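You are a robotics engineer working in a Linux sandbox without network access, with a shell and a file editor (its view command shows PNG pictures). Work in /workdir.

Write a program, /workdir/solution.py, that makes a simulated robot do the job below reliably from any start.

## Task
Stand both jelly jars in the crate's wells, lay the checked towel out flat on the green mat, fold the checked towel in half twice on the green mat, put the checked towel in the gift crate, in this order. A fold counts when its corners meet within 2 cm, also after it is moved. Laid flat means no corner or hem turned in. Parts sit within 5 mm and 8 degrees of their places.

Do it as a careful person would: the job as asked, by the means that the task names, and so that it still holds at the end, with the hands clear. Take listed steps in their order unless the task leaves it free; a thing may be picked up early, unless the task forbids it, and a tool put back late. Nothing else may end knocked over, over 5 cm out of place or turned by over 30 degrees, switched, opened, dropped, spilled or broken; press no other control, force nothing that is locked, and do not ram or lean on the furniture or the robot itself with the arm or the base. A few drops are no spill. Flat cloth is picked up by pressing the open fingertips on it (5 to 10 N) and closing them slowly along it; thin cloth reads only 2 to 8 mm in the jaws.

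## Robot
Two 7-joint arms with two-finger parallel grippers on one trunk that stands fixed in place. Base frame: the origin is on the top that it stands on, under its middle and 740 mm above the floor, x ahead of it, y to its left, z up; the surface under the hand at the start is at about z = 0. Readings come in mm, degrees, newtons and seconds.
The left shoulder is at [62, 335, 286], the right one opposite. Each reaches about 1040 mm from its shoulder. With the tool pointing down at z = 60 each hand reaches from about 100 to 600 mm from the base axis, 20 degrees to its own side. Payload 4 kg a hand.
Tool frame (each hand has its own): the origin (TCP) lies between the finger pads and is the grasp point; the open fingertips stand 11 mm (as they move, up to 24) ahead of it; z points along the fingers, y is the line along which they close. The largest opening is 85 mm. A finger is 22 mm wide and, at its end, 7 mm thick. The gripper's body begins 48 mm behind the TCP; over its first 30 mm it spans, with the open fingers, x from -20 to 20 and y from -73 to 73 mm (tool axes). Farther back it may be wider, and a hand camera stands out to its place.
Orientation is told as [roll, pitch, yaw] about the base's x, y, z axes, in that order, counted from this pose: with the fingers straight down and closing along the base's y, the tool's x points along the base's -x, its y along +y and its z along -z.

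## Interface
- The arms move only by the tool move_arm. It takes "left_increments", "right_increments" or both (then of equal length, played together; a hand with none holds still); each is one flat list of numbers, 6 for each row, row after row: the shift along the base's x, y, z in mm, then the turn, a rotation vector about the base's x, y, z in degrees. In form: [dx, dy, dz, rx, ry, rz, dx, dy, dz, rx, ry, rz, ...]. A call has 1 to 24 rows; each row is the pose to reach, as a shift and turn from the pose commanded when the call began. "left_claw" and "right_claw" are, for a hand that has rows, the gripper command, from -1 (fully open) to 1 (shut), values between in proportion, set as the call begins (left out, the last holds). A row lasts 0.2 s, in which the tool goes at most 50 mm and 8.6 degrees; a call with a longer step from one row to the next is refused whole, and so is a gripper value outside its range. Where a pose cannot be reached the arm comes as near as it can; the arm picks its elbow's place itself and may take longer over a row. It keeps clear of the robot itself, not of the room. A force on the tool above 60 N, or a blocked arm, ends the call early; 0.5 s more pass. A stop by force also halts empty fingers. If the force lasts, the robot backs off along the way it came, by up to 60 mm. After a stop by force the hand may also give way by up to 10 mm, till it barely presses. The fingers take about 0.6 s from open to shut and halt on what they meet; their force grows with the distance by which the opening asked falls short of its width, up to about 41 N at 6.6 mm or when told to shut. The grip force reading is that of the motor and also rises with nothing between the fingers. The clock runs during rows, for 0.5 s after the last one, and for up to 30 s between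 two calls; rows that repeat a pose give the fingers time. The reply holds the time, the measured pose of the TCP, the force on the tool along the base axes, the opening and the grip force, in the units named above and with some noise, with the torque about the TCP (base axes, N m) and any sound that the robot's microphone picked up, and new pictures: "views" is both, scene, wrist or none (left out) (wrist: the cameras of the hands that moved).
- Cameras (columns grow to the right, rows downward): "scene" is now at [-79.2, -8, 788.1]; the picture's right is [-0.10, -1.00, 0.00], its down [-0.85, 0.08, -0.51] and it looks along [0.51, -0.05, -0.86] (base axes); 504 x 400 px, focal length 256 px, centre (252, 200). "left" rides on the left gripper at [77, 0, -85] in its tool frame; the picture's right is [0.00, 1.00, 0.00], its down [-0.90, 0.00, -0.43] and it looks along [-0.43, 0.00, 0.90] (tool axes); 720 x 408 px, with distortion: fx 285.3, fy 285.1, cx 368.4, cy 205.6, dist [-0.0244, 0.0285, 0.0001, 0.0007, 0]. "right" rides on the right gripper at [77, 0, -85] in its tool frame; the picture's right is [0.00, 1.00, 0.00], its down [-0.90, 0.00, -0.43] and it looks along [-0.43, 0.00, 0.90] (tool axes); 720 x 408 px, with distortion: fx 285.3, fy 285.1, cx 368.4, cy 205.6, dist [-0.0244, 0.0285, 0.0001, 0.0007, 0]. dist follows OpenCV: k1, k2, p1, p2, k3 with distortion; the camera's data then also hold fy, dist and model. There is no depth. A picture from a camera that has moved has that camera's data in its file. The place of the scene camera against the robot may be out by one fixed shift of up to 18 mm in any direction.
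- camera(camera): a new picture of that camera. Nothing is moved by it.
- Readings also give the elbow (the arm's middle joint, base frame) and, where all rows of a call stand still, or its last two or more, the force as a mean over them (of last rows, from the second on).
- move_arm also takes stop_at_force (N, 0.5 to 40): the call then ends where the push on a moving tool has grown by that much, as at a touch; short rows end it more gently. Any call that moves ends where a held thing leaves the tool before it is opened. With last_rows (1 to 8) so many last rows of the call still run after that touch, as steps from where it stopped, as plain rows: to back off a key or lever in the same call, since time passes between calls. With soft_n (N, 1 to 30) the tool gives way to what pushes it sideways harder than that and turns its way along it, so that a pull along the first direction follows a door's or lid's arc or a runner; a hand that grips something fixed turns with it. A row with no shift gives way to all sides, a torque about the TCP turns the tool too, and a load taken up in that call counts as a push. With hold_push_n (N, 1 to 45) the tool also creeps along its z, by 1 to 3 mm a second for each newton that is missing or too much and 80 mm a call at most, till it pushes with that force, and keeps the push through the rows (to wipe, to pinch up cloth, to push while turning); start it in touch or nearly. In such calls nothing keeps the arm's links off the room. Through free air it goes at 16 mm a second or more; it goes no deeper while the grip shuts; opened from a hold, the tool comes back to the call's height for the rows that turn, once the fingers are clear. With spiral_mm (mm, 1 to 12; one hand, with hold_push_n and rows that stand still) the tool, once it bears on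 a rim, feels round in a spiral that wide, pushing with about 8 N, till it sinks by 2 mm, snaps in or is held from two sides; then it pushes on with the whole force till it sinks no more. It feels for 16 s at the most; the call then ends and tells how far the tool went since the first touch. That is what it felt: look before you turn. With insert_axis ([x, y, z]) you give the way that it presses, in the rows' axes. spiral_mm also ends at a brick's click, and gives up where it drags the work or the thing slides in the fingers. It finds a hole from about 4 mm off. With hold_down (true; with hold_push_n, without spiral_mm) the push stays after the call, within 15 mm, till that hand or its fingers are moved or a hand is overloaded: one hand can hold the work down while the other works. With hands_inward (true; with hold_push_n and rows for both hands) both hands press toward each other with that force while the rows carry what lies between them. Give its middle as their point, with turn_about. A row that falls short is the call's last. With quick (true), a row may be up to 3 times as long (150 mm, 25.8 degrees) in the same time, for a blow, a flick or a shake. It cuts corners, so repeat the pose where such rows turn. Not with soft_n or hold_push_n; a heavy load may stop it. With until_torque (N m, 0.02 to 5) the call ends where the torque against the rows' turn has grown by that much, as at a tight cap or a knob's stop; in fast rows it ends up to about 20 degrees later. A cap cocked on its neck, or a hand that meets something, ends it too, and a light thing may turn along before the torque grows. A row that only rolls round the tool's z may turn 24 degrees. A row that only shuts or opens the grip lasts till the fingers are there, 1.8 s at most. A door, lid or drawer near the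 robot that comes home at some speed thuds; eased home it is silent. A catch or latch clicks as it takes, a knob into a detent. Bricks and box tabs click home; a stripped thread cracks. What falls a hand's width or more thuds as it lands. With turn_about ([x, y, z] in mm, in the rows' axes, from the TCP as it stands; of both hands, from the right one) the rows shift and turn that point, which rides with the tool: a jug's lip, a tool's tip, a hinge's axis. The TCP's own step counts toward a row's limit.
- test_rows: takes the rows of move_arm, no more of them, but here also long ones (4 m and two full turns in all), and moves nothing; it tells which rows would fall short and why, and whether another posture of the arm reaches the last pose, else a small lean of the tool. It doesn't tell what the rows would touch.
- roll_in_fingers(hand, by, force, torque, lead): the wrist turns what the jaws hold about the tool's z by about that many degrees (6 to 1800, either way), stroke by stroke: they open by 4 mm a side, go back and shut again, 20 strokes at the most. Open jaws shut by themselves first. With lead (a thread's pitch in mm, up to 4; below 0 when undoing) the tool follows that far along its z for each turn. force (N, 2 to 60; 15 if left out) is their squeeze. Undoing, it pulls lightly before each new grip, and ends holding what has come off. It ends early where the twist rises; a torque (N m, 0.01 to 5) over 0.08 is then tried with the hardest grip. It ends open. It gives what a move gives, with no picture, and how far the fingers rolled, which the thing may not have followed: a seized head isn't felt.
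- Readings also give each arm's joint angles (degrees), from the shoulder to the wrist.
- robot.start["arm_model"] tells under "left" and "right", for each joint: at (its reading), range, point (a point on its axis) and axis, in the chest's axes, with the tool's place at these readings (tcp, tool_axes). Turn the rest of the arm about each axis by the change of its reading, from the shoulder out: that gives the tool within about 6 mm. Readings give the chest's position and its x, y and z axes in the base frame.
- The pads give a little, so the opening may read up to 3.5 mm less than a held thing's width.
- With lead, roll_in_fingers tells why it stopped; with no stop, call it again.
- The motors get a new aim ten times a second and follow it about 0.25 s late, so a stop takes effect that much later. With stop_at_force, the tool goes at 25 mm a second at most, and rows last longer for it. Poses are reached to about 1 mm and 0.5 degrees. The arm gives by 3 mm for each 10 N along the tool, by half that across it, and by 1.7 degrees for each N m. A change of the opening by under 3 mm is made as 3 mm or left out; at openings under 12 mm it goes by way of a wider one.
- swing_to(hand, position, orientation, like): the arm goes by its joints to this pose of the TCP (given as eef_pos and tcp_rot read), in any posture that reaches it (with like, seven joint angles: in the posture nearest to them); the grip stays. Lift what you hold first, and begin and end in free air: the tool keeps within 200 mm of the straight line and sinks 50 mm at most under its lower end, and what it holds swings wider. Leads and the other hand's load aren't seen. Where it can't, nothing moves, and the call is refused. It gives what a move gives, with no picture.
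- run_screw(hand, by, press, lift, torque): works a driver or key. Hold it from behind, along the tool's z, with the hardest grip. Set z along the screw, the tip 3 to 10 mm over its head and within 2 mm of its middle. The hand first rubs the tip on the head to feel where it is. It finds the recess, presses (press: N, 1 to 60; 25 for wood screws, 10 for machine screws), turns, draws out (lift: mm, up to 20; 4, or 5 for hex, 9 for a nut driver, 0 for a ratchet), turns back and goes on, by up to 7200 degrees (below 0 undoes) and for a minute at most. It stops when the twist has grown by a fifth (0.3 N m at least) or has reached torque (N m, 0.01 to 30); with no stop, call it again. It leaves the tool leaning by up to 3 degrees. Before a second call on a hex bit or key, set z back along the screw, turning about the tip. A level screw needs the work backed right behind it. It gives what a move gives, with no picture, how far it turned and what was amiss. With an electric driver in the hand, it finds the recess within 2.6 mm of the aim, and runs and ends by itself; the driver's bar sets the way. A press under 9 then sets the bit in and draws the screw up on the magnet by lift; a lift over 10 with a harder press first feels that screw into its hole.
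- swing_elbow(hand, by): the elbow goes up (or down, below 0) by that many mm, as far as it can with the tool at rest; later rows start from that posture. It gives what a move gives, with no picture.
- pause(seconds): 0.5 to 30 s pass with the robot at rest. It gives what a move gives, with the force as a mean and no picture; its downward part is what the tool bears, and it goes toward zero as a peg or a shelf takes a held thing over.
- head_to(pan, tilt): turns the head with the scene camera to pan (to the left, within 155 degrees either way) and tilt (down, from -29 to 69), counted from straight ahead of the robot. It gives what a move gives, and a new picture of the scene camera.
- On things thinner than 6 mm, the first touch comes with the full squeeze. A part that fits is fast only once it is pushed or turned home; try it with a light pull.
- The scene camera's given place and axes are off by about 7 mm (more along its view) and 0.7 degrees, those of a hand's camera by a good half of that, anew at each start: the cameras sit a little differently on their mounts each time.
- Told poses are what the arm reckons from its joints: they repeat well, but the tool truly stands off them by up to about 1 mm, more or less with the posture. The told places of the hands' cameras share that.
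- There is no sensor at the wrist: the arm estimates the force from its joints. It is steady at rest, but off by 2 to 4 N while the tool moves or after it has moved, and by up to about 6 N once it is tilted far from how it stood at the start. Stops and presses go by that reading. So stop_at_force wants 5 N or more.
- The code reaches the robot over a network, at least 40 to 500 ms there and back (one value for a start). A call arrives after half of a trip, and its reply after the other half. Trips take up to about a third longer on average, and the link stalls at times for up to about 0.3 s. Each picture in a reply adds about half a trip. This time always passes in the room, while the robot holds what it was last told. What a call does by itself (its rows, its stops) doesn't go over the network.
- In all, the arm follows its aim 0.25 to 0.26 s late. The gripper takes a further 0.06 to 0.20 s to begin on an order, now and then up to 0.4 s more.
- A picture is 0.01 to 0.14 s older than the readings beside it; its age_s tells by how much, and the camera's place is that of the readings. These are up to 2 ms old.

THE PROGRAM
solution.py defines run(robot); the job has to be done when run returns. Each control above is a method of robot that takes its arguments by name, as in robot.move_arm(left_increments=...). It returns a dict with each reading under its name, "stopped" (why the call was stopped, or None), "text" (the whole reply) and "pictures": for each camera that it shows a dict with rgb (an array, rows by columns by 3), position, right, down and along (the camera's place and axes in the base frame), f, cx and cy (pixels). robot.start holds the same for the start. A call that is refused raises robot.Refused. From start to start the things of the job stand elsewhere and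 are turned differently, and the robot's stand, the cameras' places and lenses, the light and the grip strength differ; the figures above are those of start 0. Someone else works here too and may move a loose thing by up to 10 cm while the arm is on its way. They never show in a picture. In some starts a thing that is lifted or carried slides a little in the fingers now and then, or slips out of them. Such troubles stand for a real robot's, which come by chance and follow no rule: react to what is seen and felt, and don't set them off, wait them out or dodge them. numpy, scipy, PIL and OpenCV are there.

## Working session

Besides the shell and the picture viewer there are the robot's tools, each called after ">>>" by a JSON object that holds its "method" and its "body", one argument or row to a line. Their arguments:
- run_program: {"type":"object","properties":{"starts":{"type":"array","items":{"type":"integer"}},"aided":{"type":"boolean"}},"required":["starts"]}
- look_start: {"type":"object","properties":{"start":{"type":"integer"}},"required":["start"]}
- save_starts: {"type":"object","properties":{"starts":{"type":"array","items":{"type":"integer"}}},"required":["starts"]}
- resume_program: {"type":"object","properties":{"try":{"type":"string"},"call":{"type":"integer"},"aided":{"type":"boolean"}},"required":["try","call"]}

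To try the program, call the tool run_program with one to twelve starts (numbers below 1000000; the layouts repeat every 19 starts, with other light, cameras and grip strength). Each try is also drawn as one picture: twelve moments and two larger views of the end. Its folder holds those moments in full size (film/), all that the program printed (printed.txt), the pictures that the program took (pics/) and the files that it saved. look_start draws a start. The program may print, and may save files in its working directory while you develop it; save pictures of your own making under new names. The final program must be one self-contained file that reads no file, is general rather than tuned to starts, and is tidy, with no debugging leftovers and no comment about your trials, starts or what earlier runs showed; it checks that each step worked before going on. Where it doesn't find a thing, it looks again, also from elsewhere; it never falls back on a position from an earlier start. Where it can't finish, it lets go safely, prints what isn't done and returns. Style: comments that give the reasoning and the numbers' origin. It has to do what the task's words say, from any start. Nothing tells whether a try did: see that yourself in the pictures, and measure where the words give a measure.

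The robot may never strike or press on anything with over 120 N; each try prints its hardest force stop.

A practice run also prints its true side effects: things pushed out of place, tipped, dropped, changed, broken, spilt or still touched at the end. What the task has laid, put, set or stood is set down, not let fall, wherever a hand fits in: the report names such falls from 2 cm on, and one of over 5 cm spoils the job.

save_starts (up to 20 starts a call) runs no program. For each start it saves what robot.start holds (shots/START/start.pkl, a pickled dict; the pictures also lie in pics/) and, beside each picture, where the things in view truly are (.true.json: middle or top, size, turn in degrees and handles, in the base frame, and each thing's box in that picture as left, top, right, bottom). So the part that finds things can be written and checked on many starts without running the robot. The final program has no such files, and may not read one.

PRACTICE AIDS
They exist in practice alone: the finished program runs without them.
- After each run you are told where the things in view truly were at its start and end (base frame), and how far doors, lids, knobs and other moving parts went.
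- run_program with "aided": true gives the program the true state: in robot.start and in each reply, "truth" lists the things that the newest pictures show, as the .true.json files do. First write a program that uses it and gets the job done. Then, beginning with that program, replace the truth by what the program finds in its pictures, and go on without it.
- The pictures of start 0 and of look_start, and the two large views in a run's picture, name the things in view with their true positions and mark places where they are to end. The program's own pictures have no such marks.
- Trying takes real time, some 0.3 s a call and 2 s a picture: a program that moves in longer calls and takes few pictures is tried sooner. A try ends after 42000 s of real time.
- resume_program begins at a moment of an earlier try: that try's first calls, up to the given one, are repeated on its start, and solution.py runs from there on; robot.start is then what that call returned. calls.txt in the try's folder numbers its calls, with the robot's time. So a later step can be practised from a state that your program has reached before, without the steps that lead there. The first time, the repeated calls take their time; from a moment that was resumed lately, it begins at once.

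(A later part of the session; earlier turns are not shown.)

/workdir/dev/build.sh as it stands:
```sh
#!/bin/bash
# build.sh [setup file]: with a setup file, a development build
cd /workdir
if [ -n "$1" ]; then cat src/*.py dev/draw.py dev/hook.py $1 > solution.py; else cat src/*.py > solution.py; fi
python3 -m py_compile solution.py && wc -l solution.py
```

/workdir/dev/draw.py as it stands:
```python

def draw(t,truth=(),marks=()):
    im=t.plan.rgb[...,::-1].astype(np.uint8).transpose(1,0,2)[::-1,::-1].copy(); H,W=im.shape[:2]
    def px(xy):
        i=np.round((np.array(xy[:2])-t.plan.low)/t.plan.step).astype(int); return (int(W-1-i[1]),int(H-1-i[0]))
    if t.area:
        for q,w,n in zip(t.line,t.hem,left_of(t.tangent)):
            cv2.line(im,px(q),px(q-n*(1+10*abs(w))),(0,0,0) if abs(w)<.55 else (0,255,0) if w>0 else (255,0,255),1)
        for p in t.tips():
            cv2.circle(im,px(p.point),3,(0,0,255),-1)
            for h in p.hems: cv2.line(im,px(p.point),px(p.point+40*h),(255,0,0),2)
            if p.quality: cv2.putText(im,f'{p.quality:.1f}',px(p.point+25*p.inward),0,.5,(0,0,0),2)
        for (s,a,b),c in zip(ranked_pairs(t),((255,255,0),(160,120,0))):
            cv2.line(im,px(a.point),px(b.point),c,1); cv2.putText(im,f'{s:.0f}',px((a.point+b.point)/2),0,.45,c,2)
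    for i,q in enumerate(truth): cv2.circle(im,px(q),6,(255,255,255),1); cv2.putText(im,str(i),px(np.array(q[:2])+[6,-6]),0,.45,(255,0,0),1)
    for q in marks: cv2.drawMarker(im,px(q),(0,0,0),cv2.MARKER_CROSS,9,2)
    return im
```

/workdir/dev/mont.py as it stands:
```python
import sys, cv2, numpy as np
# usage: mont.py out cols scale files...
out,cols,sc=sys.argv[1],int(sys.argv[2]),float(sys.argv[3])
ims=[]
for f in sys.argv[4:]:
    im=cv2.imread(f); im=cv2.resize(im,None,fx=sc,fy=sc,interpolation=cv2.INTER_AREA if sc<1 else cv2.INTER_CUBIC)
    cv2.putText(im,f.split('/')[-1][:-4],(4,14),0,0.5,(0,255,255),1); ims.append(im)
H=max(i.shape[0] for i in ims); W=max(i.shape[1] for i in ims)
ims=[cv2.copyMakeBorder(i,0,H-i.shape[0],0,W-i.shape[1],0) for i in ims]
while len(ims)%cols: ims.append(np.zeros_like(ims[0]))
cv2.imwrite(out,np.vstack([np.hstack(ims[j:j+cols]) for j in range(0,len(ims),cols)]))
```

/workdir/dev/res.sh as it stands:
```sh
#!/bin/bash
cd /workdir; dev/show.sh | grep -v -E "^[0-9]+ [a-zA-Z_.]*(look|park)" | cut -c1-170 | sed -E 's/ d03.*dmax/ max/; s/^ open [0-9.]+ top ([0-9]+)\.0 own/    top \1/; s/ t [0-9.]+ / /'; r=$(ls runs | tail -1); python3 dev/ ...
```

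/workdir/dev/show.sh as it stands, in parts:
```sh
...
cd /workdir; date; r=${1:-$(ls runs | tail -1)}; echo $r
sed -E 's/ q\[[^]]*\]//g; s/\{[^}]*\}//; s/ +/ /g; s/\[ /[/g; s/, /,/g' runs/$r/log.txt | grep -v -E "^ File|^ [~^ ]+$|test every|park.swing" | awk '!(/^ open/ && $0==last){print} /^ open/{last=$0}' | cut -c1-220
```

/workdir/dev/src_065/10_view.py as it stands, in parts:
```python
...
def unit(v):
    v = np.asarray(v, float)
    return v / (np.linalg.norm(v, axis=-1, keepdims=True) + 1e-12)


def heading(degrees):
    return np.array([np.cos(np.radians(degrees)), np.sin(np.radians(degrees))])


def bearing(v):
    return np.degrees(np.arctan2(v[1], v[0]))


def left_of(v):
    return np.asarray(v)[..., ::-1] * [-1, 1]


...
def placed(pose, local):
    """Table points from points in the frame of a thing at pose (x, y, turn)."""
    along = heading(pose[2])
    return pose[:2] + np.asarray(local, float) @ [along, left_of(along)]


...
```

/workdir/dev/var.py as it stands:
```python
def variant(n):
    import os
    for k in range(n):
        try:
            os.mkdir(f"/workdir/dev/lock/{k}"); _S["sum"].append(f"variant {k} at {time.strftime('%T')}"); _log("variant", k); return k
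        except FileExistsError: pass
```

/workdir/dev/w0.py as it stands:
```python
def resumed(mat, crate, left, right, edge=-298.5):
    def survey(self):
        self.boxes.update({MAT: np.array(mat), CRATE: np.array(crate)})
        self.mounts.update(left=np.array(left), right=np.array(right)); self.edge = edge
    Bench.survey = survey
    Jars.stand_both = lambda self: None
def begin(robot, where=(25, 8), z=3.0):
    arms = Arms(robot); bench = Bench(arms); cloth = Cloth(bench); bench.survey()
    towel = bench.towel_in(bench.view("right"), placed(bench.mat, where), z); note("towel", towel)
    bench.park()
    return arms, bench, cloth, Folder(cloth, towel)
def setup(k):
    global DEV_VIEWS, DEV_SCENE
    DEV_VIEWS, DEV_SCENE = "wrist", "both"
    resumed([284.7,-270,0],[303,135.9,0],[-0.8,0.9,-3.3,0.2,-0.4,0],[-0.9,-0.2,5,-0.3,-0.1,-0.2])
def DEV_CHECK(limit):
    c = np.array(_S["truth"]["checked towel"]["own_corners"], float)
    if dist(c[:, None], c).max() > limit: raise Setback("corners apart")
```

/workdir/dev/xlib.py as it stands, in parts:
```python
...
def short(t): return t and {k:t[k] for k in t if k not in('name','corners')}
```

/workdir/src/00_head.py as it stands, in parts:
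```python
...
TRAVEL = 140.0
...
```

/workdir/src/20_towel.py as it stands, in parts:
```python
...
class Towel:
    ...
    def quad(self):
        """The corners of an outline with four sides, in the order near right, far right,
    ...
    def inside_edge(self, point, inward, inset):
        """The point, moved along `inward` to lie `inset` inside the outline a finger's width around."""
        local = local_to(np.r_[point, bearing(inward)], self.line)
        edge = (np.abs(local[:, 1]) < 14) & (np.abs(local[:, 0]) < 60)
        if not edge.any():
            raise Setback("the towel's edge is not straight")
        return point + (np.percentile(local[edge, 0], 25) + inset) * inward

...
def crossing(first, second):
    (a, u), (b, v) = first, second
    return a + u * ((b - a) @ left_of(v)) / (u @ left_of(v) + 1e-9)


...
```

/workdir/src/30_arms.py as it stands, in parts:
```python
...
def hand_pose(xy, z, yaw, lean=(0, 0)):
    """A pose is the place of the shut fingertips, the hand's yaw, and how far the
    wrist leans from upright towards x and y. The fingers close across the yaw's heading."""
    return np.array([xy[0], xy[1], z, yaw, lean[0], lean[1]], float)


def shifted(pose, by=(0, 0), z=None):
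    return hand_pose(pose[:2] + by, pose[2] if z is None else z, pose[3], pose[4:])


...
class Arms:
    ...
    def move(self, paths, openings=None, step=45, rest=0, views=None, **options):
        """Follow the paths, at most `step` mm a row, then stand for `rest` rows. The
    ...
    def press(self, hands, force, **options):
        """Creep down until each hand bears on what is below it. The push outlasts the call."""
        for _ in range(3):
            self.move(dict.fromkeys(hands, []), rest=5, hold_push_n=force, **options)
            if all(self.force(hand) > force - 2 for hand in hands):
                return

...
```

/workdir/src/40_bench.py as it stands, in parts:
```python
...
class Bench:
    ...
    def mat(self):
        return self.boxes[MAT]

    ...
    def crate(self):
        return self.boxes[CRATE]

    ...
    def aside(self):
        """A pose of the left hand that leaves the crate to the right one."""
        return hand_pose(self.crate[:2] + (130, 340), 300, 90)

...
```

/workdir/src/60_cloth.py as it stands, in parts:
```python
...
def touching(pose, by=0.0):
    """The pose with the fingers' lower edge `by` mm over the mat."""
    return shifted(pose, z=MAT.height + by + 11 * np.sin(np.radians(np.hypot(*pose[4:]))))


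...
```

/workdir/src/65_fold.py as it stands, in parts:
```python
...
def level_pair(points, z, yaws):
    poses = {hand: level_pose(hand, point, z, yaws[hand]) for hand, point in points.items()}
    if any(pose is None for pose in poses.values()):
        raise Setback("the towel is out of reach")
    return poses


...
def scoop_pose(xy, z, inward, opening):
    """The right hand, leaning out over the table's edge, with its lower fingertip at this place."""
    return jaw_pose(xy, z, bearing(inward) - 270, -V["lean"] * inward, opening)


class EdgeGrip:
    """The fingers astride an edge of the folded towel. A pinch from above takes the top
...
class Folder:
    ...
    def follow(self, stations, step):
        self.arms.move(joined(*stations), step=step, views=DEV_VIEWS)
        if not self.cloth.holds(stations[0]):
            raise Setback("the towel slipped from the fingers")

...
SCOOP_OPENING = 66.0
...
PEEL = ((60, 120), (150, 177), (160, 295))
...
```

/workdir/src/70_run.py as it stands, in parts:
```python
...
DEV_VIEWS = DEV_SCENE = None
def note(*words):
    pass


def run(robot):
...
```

View /workdir/view/m.png

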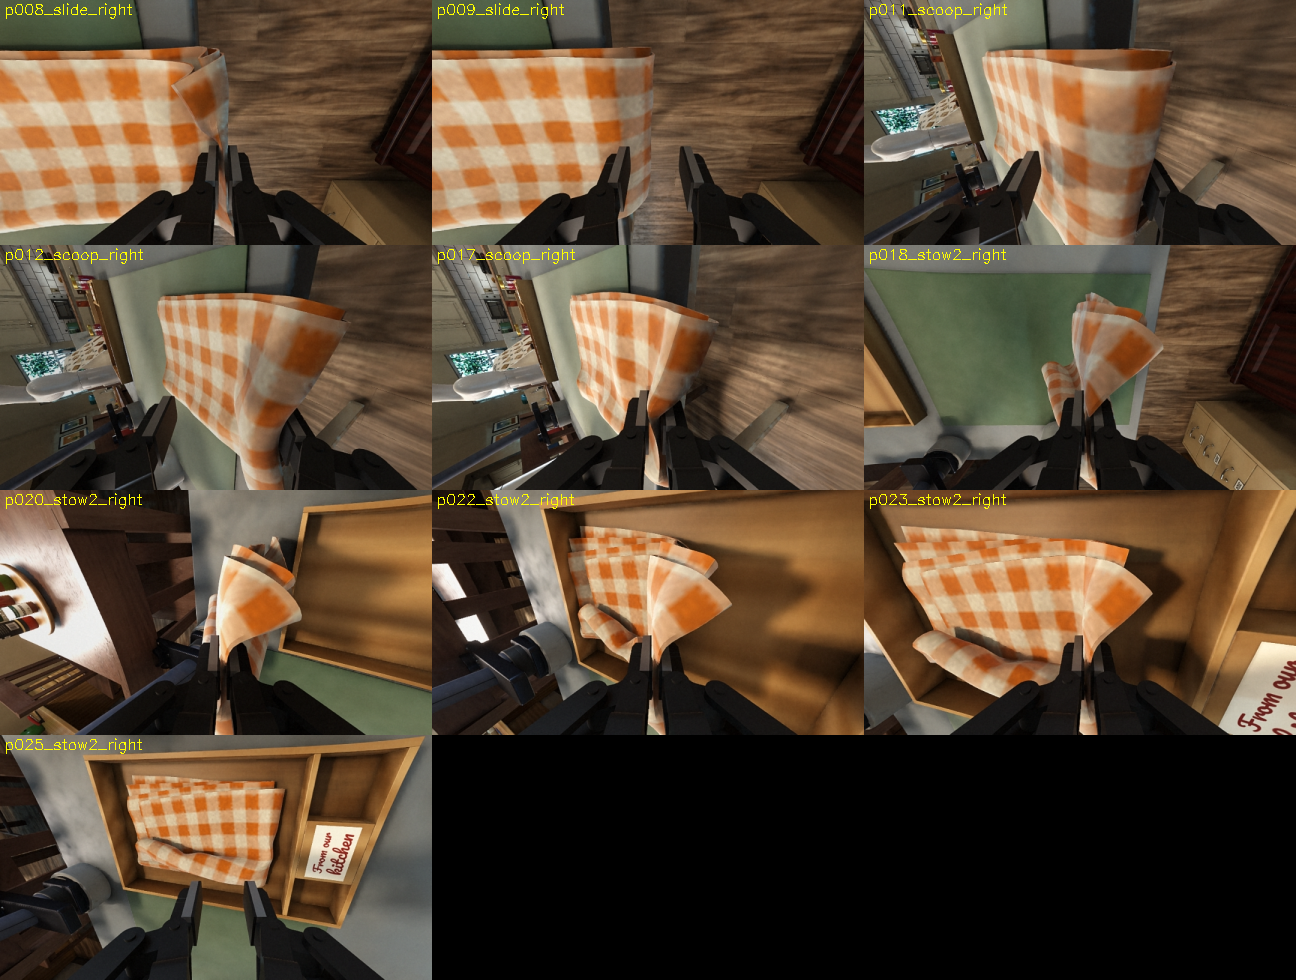

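```bash
cd /workdir && for r in runs/0[3-7]*_start*; do if grep -q -E "stow.*l:\[.*r:\[.*" $r/log.txt 2>/dev/null && grep -E "stow" $r/log.txt | grep -q -E "hold_push_n.*l:\["; then echo $r; fi; done; ls dev/*.py dev/src* -d
```

```text
runs/030_start5
runs/031_start5
runs/034_start5
runs/037_start10
runs/037_start18
runs/037_start3
runs/037_start4
runs/037_start7
runs/057_start7
runs/063_start7
runs/065_start7
runs/066_start194
runs/066_start195
runs/066_start204
runs/069_start7
dev/b1.py
dev/b2.py
dev/b3.py
dev/cl.py
dev/draw.py
dev/ds.py
dev/e1.py
dev/e2.py
dev/e3.py
dev/e4.py
dev/folds.py
dev/hook.py
dev/kin.py
dev/lays.py
dev/lg.py
dev/m4.py
dev/mock.py
dev/mock2.py
dev/mont.py
dev/old_towel.py
dev/ov.py
dev/ov2.py
dev/s5.py
dev/s6.py
dev/s7.py
dev/s8.py
dev/s9.py
dev/s_tmp.py
dev/seq.py
dev/src_031
dev/src_037
dev/src_045
dev/src_065
dev/src_old
dev/tcal.py
dev/tcal2.py
dev/tcorner.py
dev/tedge.py
dev/tflat.py
dev/tflat2.py
dev/tlid.py
dev/tm.py
dev/tq.py
dev/trank.py
dev/tseat.py
dev/tseg.py
dev/tstripe.py
dev/ttow.py
dev/var.py
dev/vl.py
dev/w0.py
dev/w1.py
dev/w2.py
dev/w3.py
dev/w4.py
dev/w5.py
dev/w6lib.py
dev/w7.py
dev/w8.py
dev/x10.py
dev/x11.py
dev/x12.py
dev/x13.py
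dev/x8.py
dev/x9.py
dev/xlib.py
dev/y1.py
dev/y1b.py
dev/y2.py
dev/y3.py
dev/ylib.py
dev/z1.py
dev/z2.py
dev/zoom.py
```

```bash
cd /workdir && for r in 057_start7 063_start7 065_start7 066_start194 066_start195 066_start204 069_start7; do echo "== $r"; awk '/stow/{f=1} f' runs/$r/log.txt | grep -E "hold_push_n.*1\.0\}|^ +open|stow t" | sed -E 's/ q\[[^]]*\]//g; s/F\[[^]]*\]//g; s/\{[^}]*\}//; s/ +/ /g; s/\[ /[/g; s/, /,/g; s/ d03.*dmax/ max/' | cut -c1-170 | head -18; grep TOWEL runs/$r/log.txt | tail -1 | cut -c1-150; done; sed -n '/def stow/,$p' dev/src_065/65_fold.py
```

```text
== 057_start7
 open 0.26 top 22.0 own [[448,-41,3],[455,-44,4],[455,-34,3],[440,-43,22]] max 26
9 stow.straddle2 t 265.2 l:[354.4 -56.2 5.8 269.7 -7.2 0.2] w7.2 r:[358.7 -219.8 7.1 -90. -7.7 -0.3] w2.9
 open 0.21 top 39.0 own [[449,-40,3],[456,-43,6],[453,-30,6],[439,-42,22]] max 24
 open 0.21 top 54.0 own [[449,-40,4],[451,-42,5],[448,-30,6],[422,-38,20]] max 33
11 stow t 268.8 l:[333.6 -10.5 40.3 247.4 -0.5 0. ] w4.8 r:[273.5 -166.6 41.1 -112.4 -0.2 -0.2] w2.4
 open 0.2 top 74.0 own [[427,-33,3],[428,-35,4],[429,-23,6],[404,-22,20]] max 32
12 stow t 271.3 l:[323.7 62.7 55.2 214. 0.1 -0.3] w4.8 r:[186.2 -33.2 56.1 -146.2 0.2 -0.2] w2.4
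 open 0.18 top 89.0 own [[387,0,3],[385,-1,8],[392,1,11],[377,5,40]] max 39
13 stow t 273.8 l:[352.6 110.2 45.6 179.8 0.1 -0.1] w5.3 r:[185.1 106. 44.5 -180.3 0.1 0.3] w2.4
 open 0.2 top 79.0 own [[372,12,37],[373,13,44],[375,13,45],[369,38,57]] max 33
14 stow t 275.2 l:[353.3 170.1 22. 180. -0.1 -0. ] w5.3 r:[185.8 168.6 21.4 -180.1 0.2 -0.1] w2.4
 open 0.21 top 56.0 own [[373,64,6],[374,67,10],[371,66,11],[365,92,24]] max 34
 open 0.25 top 29.0 own [[370,64,6],[370,67,9],[366,65,10],[361,90,24]] max 33
 open 0.25 top 29.0 own [[370,64,6],[370,67,9],[366,65,10],[361,90,24]] max 33
TOWEL 0 area 0.24 open 0.26 top 23.0 own [[448, -41, 3], [455, -44, 4], [455, -32, 3], [440, -41, 21]] d03 20 d12 12 d01 8 d23 25 dmax 25
== 063_start7
 open 0.27 top 31.0 own [[447,-39,3],[452,-44,6],[441,-29,8],[439,-48,11]] max 19
33 stow.straddle2 t 278.6 l:[348.3 -62.1 6.6 272.5 -7.7 -0.3] w6.0 T[-0.02,-0.27,0.06] r:[357.2 -227.6 6. -87.6 -7.5 -0.2] w11.5 T[-0.08,0.02,0.22]
 open 0.23 top 43.0 own [[451,-33,3],[460,-37,6],[445,-21,9],[437,-41,12]] max 24
 open 0.23 top 56.0 own [[450,-32,3],[455,-34,9],[434,-15,4],[424,-33,12]] max 31
35 stow t 282.1 l:[326.6 -20.4 40.9 249.2 -0. -0.3] w3.6 T r:[269.7 -174.2 40.2 -111. 0.1 -0.1] w2.9 T
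 open 0.22 top 76.0 own [[430,-28,3],[434,-33,9],[422,-7,7],[404,-19,10]] max 33
36 stow t 285.2 l:[320.6 77.4 61.3 202.8 -0.1 0.1] w3.6 T r:[170.1 11.8 61.4 -156.8 -0. 0.1] w2.9 T
 open 0.2 top 96.0 own [[383,5,6],[384,0,7],[393,23,17],[373,15,30]] max 30
37 stow t 287.3 l:[350.8 109. 45.1 180.2 0.2 0. ] w3.6 T r:[186.7 107.6 45.4 -180.2 0.2 -0.3] w2.9 T
 open 0.2 top 80.0 own [[379,18,22],[380,12,32],[399,31,43],[378,39,51]] max 36
38 stow t 288.8 l:[350.5 170.9 22. 179.7 -0.3 0. ] w3.6 T r:[187.1 169.1 22.4 -180.2 -0.2 0.3] w2.9 T
 open 0.22 top 57.0 own [[377,54,7],[379,57,10],[395,75,11],[375,87,12]] max 33
 open 0.26 top 35.0 own [[378,53,8],[379,55,9],[395,72,6],[376,85,13]] max 32
 open 0.26 top 35.0 own [[378,53,8],[379,55,9],[395,72,6],[376,85,13]] max 32
TOWEL 24 area 0.25 open 0.27 top 27.0 own [[447, -39, 3], [452, -44, 7], [441, -29, 12], [439, -47, 11]] d03 14 d12 19 d01 8 d23 18 dmax 19
== 065_start7
 open 0.27 top 28.0 own [[447,-39,3],[452,-43,7],[447,-40,8],[448,-44,9]] max 8
 open 0.27 top 29.0 own [[447,-39,3],[452,-43,7],[447,-40,8],[448,-44,9]] max 8
44 stow.straddle2 t 303.8 l:[351. -64.2 5.8 271.1 -6.7 0.1] w11.3 [-0.27,-0.41] r:[355.1 -227.1 6.8 -88.6 -6.9 -0.2] w10.8 [-0.01,-0.35]
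 open 0.21 top 33.0 own [[449,-40,3],[457,-44,7],[454,-41,8],[457,-49,9]] max 13
 open 0.2 top 47.0 own [[447,-42,3],[454,-47,6],[451,-44,7],[453,-53,9]] max 14
46 stow t 306.8 l:[330.3 -22.2 40.3 248.6 -0.2 -0.1] w10.1 r:[270.3 -174.7 40.5 -111.9 -0. 0.2] w9.1 
 open 0.19 top 65.0 own [[427,-38,3],[431,-45,6],[430,-41,7],[429,-50,9]] max 14
47 stow t 310.1 l:[324. 75.7 61.9 202.7 -0.1 -0.1] w9.6 r:[173.6 12. 61.5 -157. -0. 0.1] w8.4 
 open 0.18 top 86.0 own [[379,4,4],[378,-5,7],[380,-2,10],[371,-10,11]] max 18
48 stow t 312.2 l:[350. 108.3 44.2 180.2 -0.1 0.1] w9.1 r:[187.6 107.7 44.3 -179.8 -0.1 0.1] w8.4 
 open 0.17 top 69.0 own [[375,28,48],[372,26,52],[373,28,52],[364,27,55]] max 13
49 stow t 313.7 l:[350.2 170. 22.2 179.8 -0.1 -0.3] w9.1 r:[187.6 170.1 22. -180.1 0.1 -0.1] w8.4 
 open 0.2 top 46.0 own [[373,64,6],[370,61,9],[371,62,10],[360,61,11]] max 14
 open 0.26 top 24.0 own [[370,63,6],[367,60,9],[367,60,10],[357,59,11]] max 14
 open 0.26 top 24.0 own [[370,63,6],[367,60,9],[367,60,10],[357,59,11]] max 14
TOWEL 34 area 0.24 open 0.27 top 24.0 own [[447, -39, 3], [452, -43, 7], [447, -40, 8], [448, -44, 9]] d03 8 d12 6 d01 8 d23 4 dmax 8
== 066_start194
164 stow.straddle t 425.2 l:[346.3 -39.6 6.4 272.4 -8.1 -0.4] w8.8 [-0.11,-0.04] r:[353.4 -209. 5.9 -87.5 -7. -0.5] w7.9 [-0.08,-0.27]
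 open 0.22 top 38.0 own [[449,-30,4],[450,-37,3],[449,-12,6],[450,-4,4]] max 33
 open 0.23 top 50.0 own [[444,-26,4],[445,-34,3],[444,-8,6],[444,1,3]] max 35
166 stow.stow t 431.2 l:[315.1 77.2 56.6 215. 0.1 -0.1] w3.6 r:[174.2 -20.6 56.2 -145. 0.4 0. ] w3.1 
 open 0.2 top 83.0 own [[357,9,8],[356,20,8],[396,7,34],[371,10,6]] max 49
167 stow.stow t 434.8 l:[352.9 170.7 22. 180. 0. 0.1] w3.6 r:[183.3 170.5 22.7 -180. -0.4 -0.1] w3.1 
 open 0.22 top 49.0 own [[360,67,6],[350,63,6],[382,64,6],[387,68,6]] max 37
 open 0.27 top 24.0 own [[361,68,6],[351,64,6],[383,63,7],[388,66,7]] max 37
 open 0.27 top 24.0 own [[361,68,6],[351,64,6],[383,63,7],[388,66,7]] max 37
TOWEL 153 area 0.26 open 0.27 top 20.0 own [[450, -30, 4], [450, -37, 3], [451, -14, 7], [452, -4, 6]] d03 26 d12 23 d01 7 d23 10 dmax 33
== 066_start195
161 stow.straddle t 425.3 l:[348.2 -16.4 7. 270.6 -7.8 0.2] w4.0 [0.16,-0.2] r:[352. -178.2 6.7 -88.7 -7.7 -0.3] w10.8 [0.1,-0.21]
 open 0.2 top 41.0 own [[446,13,3],[450,11,9],[444,15,9],[451,6,12]] max 12
 open 0.21 top 57.0 own [[453,7,3],[457,2,12],[448,9,9],[452,-1,13]] max 13
163 stow.stow t 430.9 l:[322.9 124.2 60.9 203. -0.1 -0. ] w4.0 r:[172. 60. 61. -157.4 0.1 0.3] w7.2 
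 open 0.19 top 95.0 own [[378,31,3],[374,24,14],[379,44,12],[372,36,14]] max 21
164 stow.stow t 433.9 l:[349.9 219.9 22.9 179.8 -0.1 -0.1] w4.0 r:[187.1 218.6 22.5 -180.1 -0. -0. ] w7.2 
 open 0.22 top 57.0 own [[364,96,7],[361,98,17],[371,113,9],[360,108,14]] max 20
 open 0.26 top 29.0 own [[366,98,7],[362,100,17],[372,115,9],[362,110,14]] max 20
 open 0.26 top 29.0 own [[366,98,7],[362,100,17],[372,115,9],[362,110,14]] max 20
TOWEL 150 area 0.24 open 0.26 top 19.0 own [[446, 13, 3], [448, 10, 9], [443, 14, 9], [449, 9, 11]] d03 9 d12 6 d01 7 d23 8 dmax 9
== 066_start204
155 stow.straddle t 427.4 l:[306.6 -29.7 6.9 270.9 -8.4 0.3] w6.5 [0.01,-0.26] r:[308.6 -199. 6.3 -88.9 -4.1 2.6] w7.6 [0.13,-0.4]
 open 0.23 top 39.0 own [[415,-5,3],[415,-15,8],[406,-28,3],[413,-30,3]] max 25
 open 0.23 top 55.0 own [[408,0,3],[409,-10,8],[406,-27,3],[411,-27,5]] max 27
157 stow.stow t 433.7 l:[272.1 86.4 56.3 214.5 0. 0.1] w4.0 r:[132.2 -9.2 55.9 -146. -0.1 0.3] w2.4 
 open 0.21 top 89.0 own [[352,24,13],[345,18,13],[328,12,5],[331,9,5]] max 28
158 stow.stow t 437.3 l:[302.2 169.9 21.7 180.1 0.2 0.2] w4.0 r:[133.2 169.1 21.8 -179.7 0. -0.1] w2.4 
 open 0.22 top 58.0 own [[336,65,6],[324,62,12],[310,61,6],[313,61,8]] max 26
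 open 0.26 top 55.0 own [[336,65,6],[324,62,11],[310,61,6],[313,61,8]] max 26
 open 0.26 top 55.0 own [[336,65,6],[324,62,11],[310,61,6],[313,61,8]] max 26
TOWEL 143 area 0.26 open 0.26 top 24.0 own [[412, -4, 3], [413, -13, 7], [401, -28, 3], [408, -29, 4]] d03 25 d12 20 d01 10 d23 7 dmax 26
== 069_start7
10 stow.straddle t 259.6 l:[339.6 -200.7 5.8 273.1 -7.8 -0.1] w7.9 [-0.31,-0.24] r:[348.7 -359.2 7.3 -86.6 -3.7 -1.4] w3.6 [0.09,-0.12]
 open 0.22 top 38.0 own [[441,-169,3],[444,-170,6],[433,-165,6],[433,-180,9]] max 15
 open 0.23 top 45.0 own [[439,-172,3],[442,-173,8],[423,-165,6],[425,-184,9]] max 21
12 stow t 263.3 l:[344.1 -77.1 28. 245.1 0.1 -0.2] w6.5 r:[275.4 -227.1 28.2 -114.9 3.8 1.8] w2.4 
 open 0.24 top 59.0 own [[442,-185,3],[443,-185,10],[434,-94,3],[428,-110,5]] max 92
13 stow t 267.0 l:[350.6 21.7 70.1 180.3 -0.1 0.3] w4.3 r:[186.9 23.8 69.5 -179.7 0.1 0.3] w2.4 
 open 0.26 top 94.0 own [[246,-165,4],[246,-166,9],[375,-42,3],[355,-42,5]] max 179
14 stow t 269.7 l:[350. 169.7 21.5 179.9 -0.1 -0.1] w4.3 r:[187.7 171.2 21.6 -180.1 -0. -0.2] w2.4 
 open 0.31 top 71.0 own [[201,-29,3],[199,-29,5],[377,83,6],[355,79,8]] max 210
 open 0.35 top 71.0 own [[201,-29,3],[200,-29,5],[376,82,6],[354,79,8]] max 208
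TOWEL 0 area 0.24 open 0.27 top 20.0 own [[441, -170, 4], [444, -173, 8], [436, -170, 8], [433, -178, 11]] d03 13 d12 9 d01 6 d23 9 dmax 13
    def stow_stations(self, held, inward):
        crate = self.bench.crate
        poses, drop = {"right": held}, TOWEL_LONG / 2 - 30
        end = carried(poses, placed(crate, (V["stow end"], 0)), wrapped(crate[2] + 180 - bearing(inward)), 22)["right"]
        z = drop + CRATE.height + 25
        up = [carried(poses, held[:2] + 0.15 * drop * inward, 0, 0.6 * drop), carried(poses, held[:2] + 0.7 * drop * inward, 0, z)]
        legs = ((V["stow run"], z), (V["stow run"], drop + 22), (150, drop - 15), (70, 95), (20, 42), (0, 22))
        stations = [{"right": shifted(end, -back * heading(crate[2]), height)} for back, height in legs]
        return up, stations[:2], stations[2:]

    def stow(self, square):
        arms, bench = self.arms, self.bench
        near, far, _, _ = square.quad()
        along = unit(far - near)
        inward = left_of(along)
        held = level_pose("right", square.inside_edge((far + near) / 2, inward, V["stow depth"]), 0, bearing(along) + V["stow yaw"])
        grip = EdgeGrip(held, inward, V["stow depth"] + V["outside"], V["stow thick"])
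        up, over, down = self.stow_stations(held, inward)
        arms.move(arms.over({"left": hand_pose((430, 520), 300, 90)}))
        self.check_reach({"right": grip.pose(0)}, *up, *over, *down)
        self.straddle({"right": grip})
        self.follow(up, 25)
        self.follow(over, 25)
        self.follow(down[:2], 24)
        self.follow(down[2:], 24)
        self.release({"right": heading(bench.crate[2])})
        bench.look({"right": camera_pose(bench.crate[:2] + (0, -60), 340, -90, 15)})


STRIP, SQUARE = np.array([95.0, 15]), np.array([100.0, 125])
```

```bash
cd /workdir && cat > dev/w8.py <<'EOF'
def scoop(arms, rim, along, lift=4):
    way = [scoop_pose(rim - out * along, z, along, SCOOP_OPENING) for out, z in ((46, 10), (40, -26), (2.5, -36), (2.5, lift))]
    arms.move(arms.over({"right": way[0]}), {"right": SCOOP_OPENING})
    arms.move({"right": way[1:3]}, step=12, rest=1)
    arms.move({"right": way[3:]}, step=6, rest=1, views="wrist")
    for opening in np.linspace(SCOOP_OPENING, 0, 6)[1:]:
        arms.move({"right": [scoop_pose(rim - 2.5 * along, lift, along, opening)]}, {"right": opening},
                  rest=1 + 2 * (opening == 0), views=DEV_VIEWS if opening == 0 else None)
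def nip(arms, bench, folder, bite=29):
    square = folder.towel
    near, far, _, _ = square.quad()
    inward = left_of(unit(far - near)); apex = square.inside_edge((near + far) / 2, inward, 0)
    note("apex", apex)
    pose = level_pair({"right": apex + bite * inward}, 0, {"right": bearing(inward) - 270})["right"]
    grip = EdgeGrip(pose, inward, bite + 6, 4)
    arms.move(arms.over({"left": bench.aside(), "right": grip.pose(0, 70)}), {"right": grip.opening})
    arms.move({"right": [touching(grip.pose(0), 8)]}, step=35)
    arms.press(["right"], 6)
    for closed in (0.5, 1):
        arms.move({"right": [grip.pose(closed, arms.pose("right")[2])]}, {"right": grip.opening * (1 - closed)},
                  rest=1 + 2 * (closed == 1), hold_push_n=6)
    return pose, apex, inward
def stow2(arms, bench, folder, k):
    bite, over = 29, 33
    pose, apex, inward = nip(arms, bench, folder, bite)
    if k == 0:
        along = heading(bench.mat[2] + 90)
        rim = crossing((apex, along), (placed(bench.mat, (0, bench.edge)), heading(bench.mat[2])))
        start = shifted(arms.pose("right"), z=12)
        end = hand_pose(rim + (bite - over) * along, 12, bearing(along) - 270)
        folder.follow([{"right": [start, end]}], 16)
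        arms.move({"right": [shifted(end, -14 * along)]}, {"right": 36}, rest=2, views="wrist")
        scoop(arms, rim, along)
        yaw = arms.pose("right")[3]
        up = [hand_pose(rim + on * along, z, yaw, lean * along) for on, z, lean in ((4, 40, -42), (50, 125, -20), (130, 195, 0), (160, 280, 0))]
    else:
        folder.follow([{"right": [shifted(arms.pose("right"), z=27)]}], 15)
        up = [shifted(pose, on * inward, z) for on, z in PEEL]
    ahead = heading(bench.crate[2])
    down = [hand_pose(placed(bench.crate, (x, 0)), z, bench.crate[2] - 90, lean * ahead) for x, z, lean in
            ((-150, 280, 20), (-205, 255, 25), (-205, 214, 25), (-130, 200, 28), (-75, 165, 30), (-40, 115, 30), (-10, 70, 30), (34, 50, 30), (45, 22, 15))]
    folder.follow([{"right": up}], 20)
    folder.follow([{"right": down[:3]}], 22)
    folder.follow([{"right": down[3:7]}], 16)
    folder.follow([{"right": down[7:]}], 12)
    arms.move({"right": [shifted(arms.pose("right"), 8 * ahead)]}, {"right": 30}, rest=2)
    arms.move({"right": [shifted(arms.pose("right"), z=TRAVEL)]}, step=25, views="wrist")
def _run(robot):
    k = variant(4)
    arms, bench, cloth, folder = begin(robot, (95, 0), 10.0)
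    bench.edge = -299.3
    stow2(arms, bench, folder, k)
EOF
rm -rf dev/lock; mkdir -p dev/lock; dev/build.sh "dev/var.py dev/w0.py dev/w8.py"
cat > dev/short.sh <<'EOF'
#!/bin/bash
# short.sh run...: truth lines and grip widths only
cd /workdir; for r in "$@"; do echo "== $r"; awk '/ r:\[/{match($0,/ r:\[[^]]*\]/); p=substr($0,RSTART,RLENGTH); n=split($0,a," w"); w=a[n]; sub(/ .*/,"",w); last=$1" "$2 p " w" w} /^ +open/{print last " |" $0} /TOWEL|PRINT|NOTE|Setback/{print}' runs/$r/log.txt | sed -E 's/ +/ /g; s/\[ /[/g; s/, /,/g; s/ d03.*dmax/ max/; s/open [0-9.]+ //' | cut -c1-190; done
EOF
chmod +x dev/short.sh
```

```text
1862 solution.py
```

>>> {"method": "resume_program", "body": {
  "try": "073_start7",
  "call": 101,
  "aided": true
}}

```text
start 7: the program ran to its end; ended at 311 s after 24 calls; force stops 0; side effects: none; picture: runs/084_start7/film.png
truly, at the start (base frame, mm): cactus jelly jar middle [473.0, 343.0, 41.0], turned 130.0 degrees; cactus jelly jar middle [281.0, 343.0, 41.0], turned -121.0 degrees; checked towel middle [612.0, -312.0, 19.0], its own corners [[735.0, -411.0, 16.0], [636.0, -414.0, 5.0], [522.0, -248.0, 1.0], [665.0, -242.0, 24.0]], 22% lying open; green mat top [285.0, -270.0, 2.0], turned 90.0 degrees; gift crate top [269.0, 135.0, 5.0], turned 90.0 degrees; gift crate middle [303.0, 135.0, 20.0], turned 90.0 degrees
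truly, at the end (base frame, mm): cactus jelly jar middle [473.0, 343.0, 41.0], turned 130.0 degrees; cactus jelly jar middle [281.0, 343.0, 41.0], turned -121.0 degrees; checked towel middle [277.0, 136.0, 9.0], its own corners [[178.0, 206.0, 6.0], [174.0, 203.0, 7.0], [170.0, 199.0, 7.0], [174.0, 196.0, 12.0]], 27% lying open; green mat top [285.0, -270.0, 2.0], turned 90.0 degrees; gift crate top [269.0, 135.0, 5.0], turned 90.0 degrees; gift crate middle [303.0, 135.0, 20.0], turned 90.0 degrees; press lid middle [348.0, 515.0, 21.0], turned 90.0 degrees; press lever middle [190.0, 480.0, 25.0], turned 180.0 degrees; press base middle [310.0, 730.0, 14.0], turned 90.0 degrees
variant 0 at 23:08:00 | 0.25 | sim 311s wall 599s
```

>>> {"method": "resume_program", "body": {
  "try": "073_start7",
  "call": 101,
  "aided": true
}}

```text
start 7: the program ran to its end; ended at 290 s after 14 calls; force stops 0; side effects: none; picture: runs/085_start7/film.png
truly, at the start (base frame, mm): cactus jelly jar middle [473.0, 343.0, 41.0], turned 130.0 degrees; cactus jelly jar middle [281.0, 343.0, 41.0], turned -121.0 degrees; checked towel middle [612.0, -312.0, 19.0], its own corners [[735.0, -411.0, 16.0], [636.0, -414.0, 5.0], [522.0, -248.0, 1.0], [665.0, -242.0, 24.0]], 22% lying open; green mat top [285.0, -270.0, 2.0], turned 90.0 degrees; gift crate top [269.0, 135.0, 5.0], turned 90.0 degrees; gift crate middle [303.0, 135.0, 20.0], turned 90.0 degrees
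truly, at the end (base frame, mm): cactus jelly jar middle [473.0, 343.0, 41.0], turned 130.0 degrees; cactus jelly jar middle [281.0, 343.0, 41.0], turned -121.0 degrees; checked towel middle [263.0, 136.0, 9.0], its own corners [[160.0, 204.0, 6.0], [156.0, 199.0, 9.0], [157.0, 200.0, 11.0], [166.0, 194.0, 12.0]], 26% lying open; green mat top [285.0, -270.0, 2.0], turned 90.0 degrees; gift crate top [269.0, 135.0, 5.0], turned 90.0 degrees; gift crate middle [303.0, 135.0, 20.0], turned 90.0 degrees; press lid middle [348.0, 515.0, 21.0], turned 90.0 degrees; press lever middle [190.0, 480.0, 25.0], turned 180.0 degrees; press base middle [310.0, 730.0, 14.0], turned 90.0 degrees
variant 1 at 23:19:42 | 0.25 | sim 290s wall 410s
```

```bash
cd /workdir; dev/short.sh 084_start7 085_start7; python3 dev/mont.py view/m.png 3 0.6 $(ls runs/084_start7/p*_right.png | tail -6) $(ls runs/085_start7/p*_right.png | tail -6)
```

```text
== 084_start7
TOWEL 0 area 0.25 top 22.0 own [[441,-157,3],[445,-159,4],[443,-148,4],[439,-153,10]] max 11
NOTE apex [378.1 -367.5]
8 stow2 r:[377.6 -573.3 9.8 -180. 0.1 -0.1] w6.0 | top 30.0 own [[441,-379,3],[445,-382,4],[443,-373,4],[439,-378,10]] max 9
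9 stow2 r:[377.9 -586.2 12.4 -180. 0.2 -0. ] w36.0 | top 20.0 own [[441,-386,3],[445,-389,4],[443,-380,4],[439,-384,10]] max 10
12 stow2.scoop r:[377.8 -547. 25.7 -180.1 -0.2 -52.1] w66.0 | top 24.0 own [[441,-386,3],[445,-389,4],[443,-380,4],[439,-384,10]] max 10
17 stow2.scoop r:[378.5 -571.2 5.4 -180.1 0.2 -52.1] w4.8 | top 32.0 own [[441,-387,3],[445,-390,4],[442,-383,4],[438,-388,9]] max 9
18 stow2 r:[377.7 -410.1 279.4 -179.8 -0.1 -0. ] w4.3 | top 310.0 own [[436,-408,93],[436,-404,90],[431,-392,88],[431,-392,94]] max 17
20 stow2 r:[98.1 136.1 212.6 -90.2 24.8 -0.1] w4.3 | top 239.0 own [[115,197,28],[109,194,24],[93,196,23],[91,192,30]] max 25
21 stow2 r:[293.3 135.4 70.4 -90.1 30. 0. ] w4.1 | top 96.0 own [[157,208,6],[153,205,7],[149,202,7],[153,198,11]] max 12
22 stow2 r:[347.9 136.3 23.3 -89.8 15.5 0.1] w4.3 | top 52.0 own [[176,206,6],[173,203,7],[169,199,7],[173,196,12]] max 12
24 stow2 r:[355.3 135.9 140.9 -89.8 15.1 -0. ] w30.5 | top 25.0 own [[178,206,6],[174,203,7],[170,199,7],[174,196,12]] max 12
== 085_start7
TOWEL 0 area 0.25 top 22.0 own [[441,-157,3],[445,-159,4],[443,-148,4],[439,-153,10]] max 11
NOTE apex [378.1 -367.5]
8 stow2 r:[377.8 -337.7 26. -179.9 0. -8.1] w4.8 | top 45.0 own [[441,-157,3],[445,-159,4],[443,-150,4],[439,-160,9]] max 12
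9 stow2 r:[377.3 -178.9 295.2 -179.8 0.3 -0.1] w4.8 | top 312.0 own [[435,-187,97],[428,-184,91],[419,-170,91],[413,-166,105]] max 31
10 stow2 r:[98.7 136.3 213.4 -90. 24.8 -0.1] w4.3 | top 229.0 own [[105,198,14],[105,193,10],[86,189,11],[79,180,19]] max 32
11 stow2 r:[293.5 136.3 69.7 -90. 30.1 -0.1] w4.3 | top 84.0 own [[138,206,6],[136,202,13],[137,203,15],[145,197,16]] max 15
12 stow2 r:[347.8 135.7 23.2 -90.3 14.9 -0.2] w4.8 | top 46.0 own [[160,204,6],[156,199,9],[157,200,11],[166,194,12]] max 13
14 stow2 r:[355.5 135.4 140.9 -90.2 14.9 -0.1] w29.5 | top 28.0 own [[160,204,6],[156,199,9],[157,200,11],[166,194,12]] max 13
```

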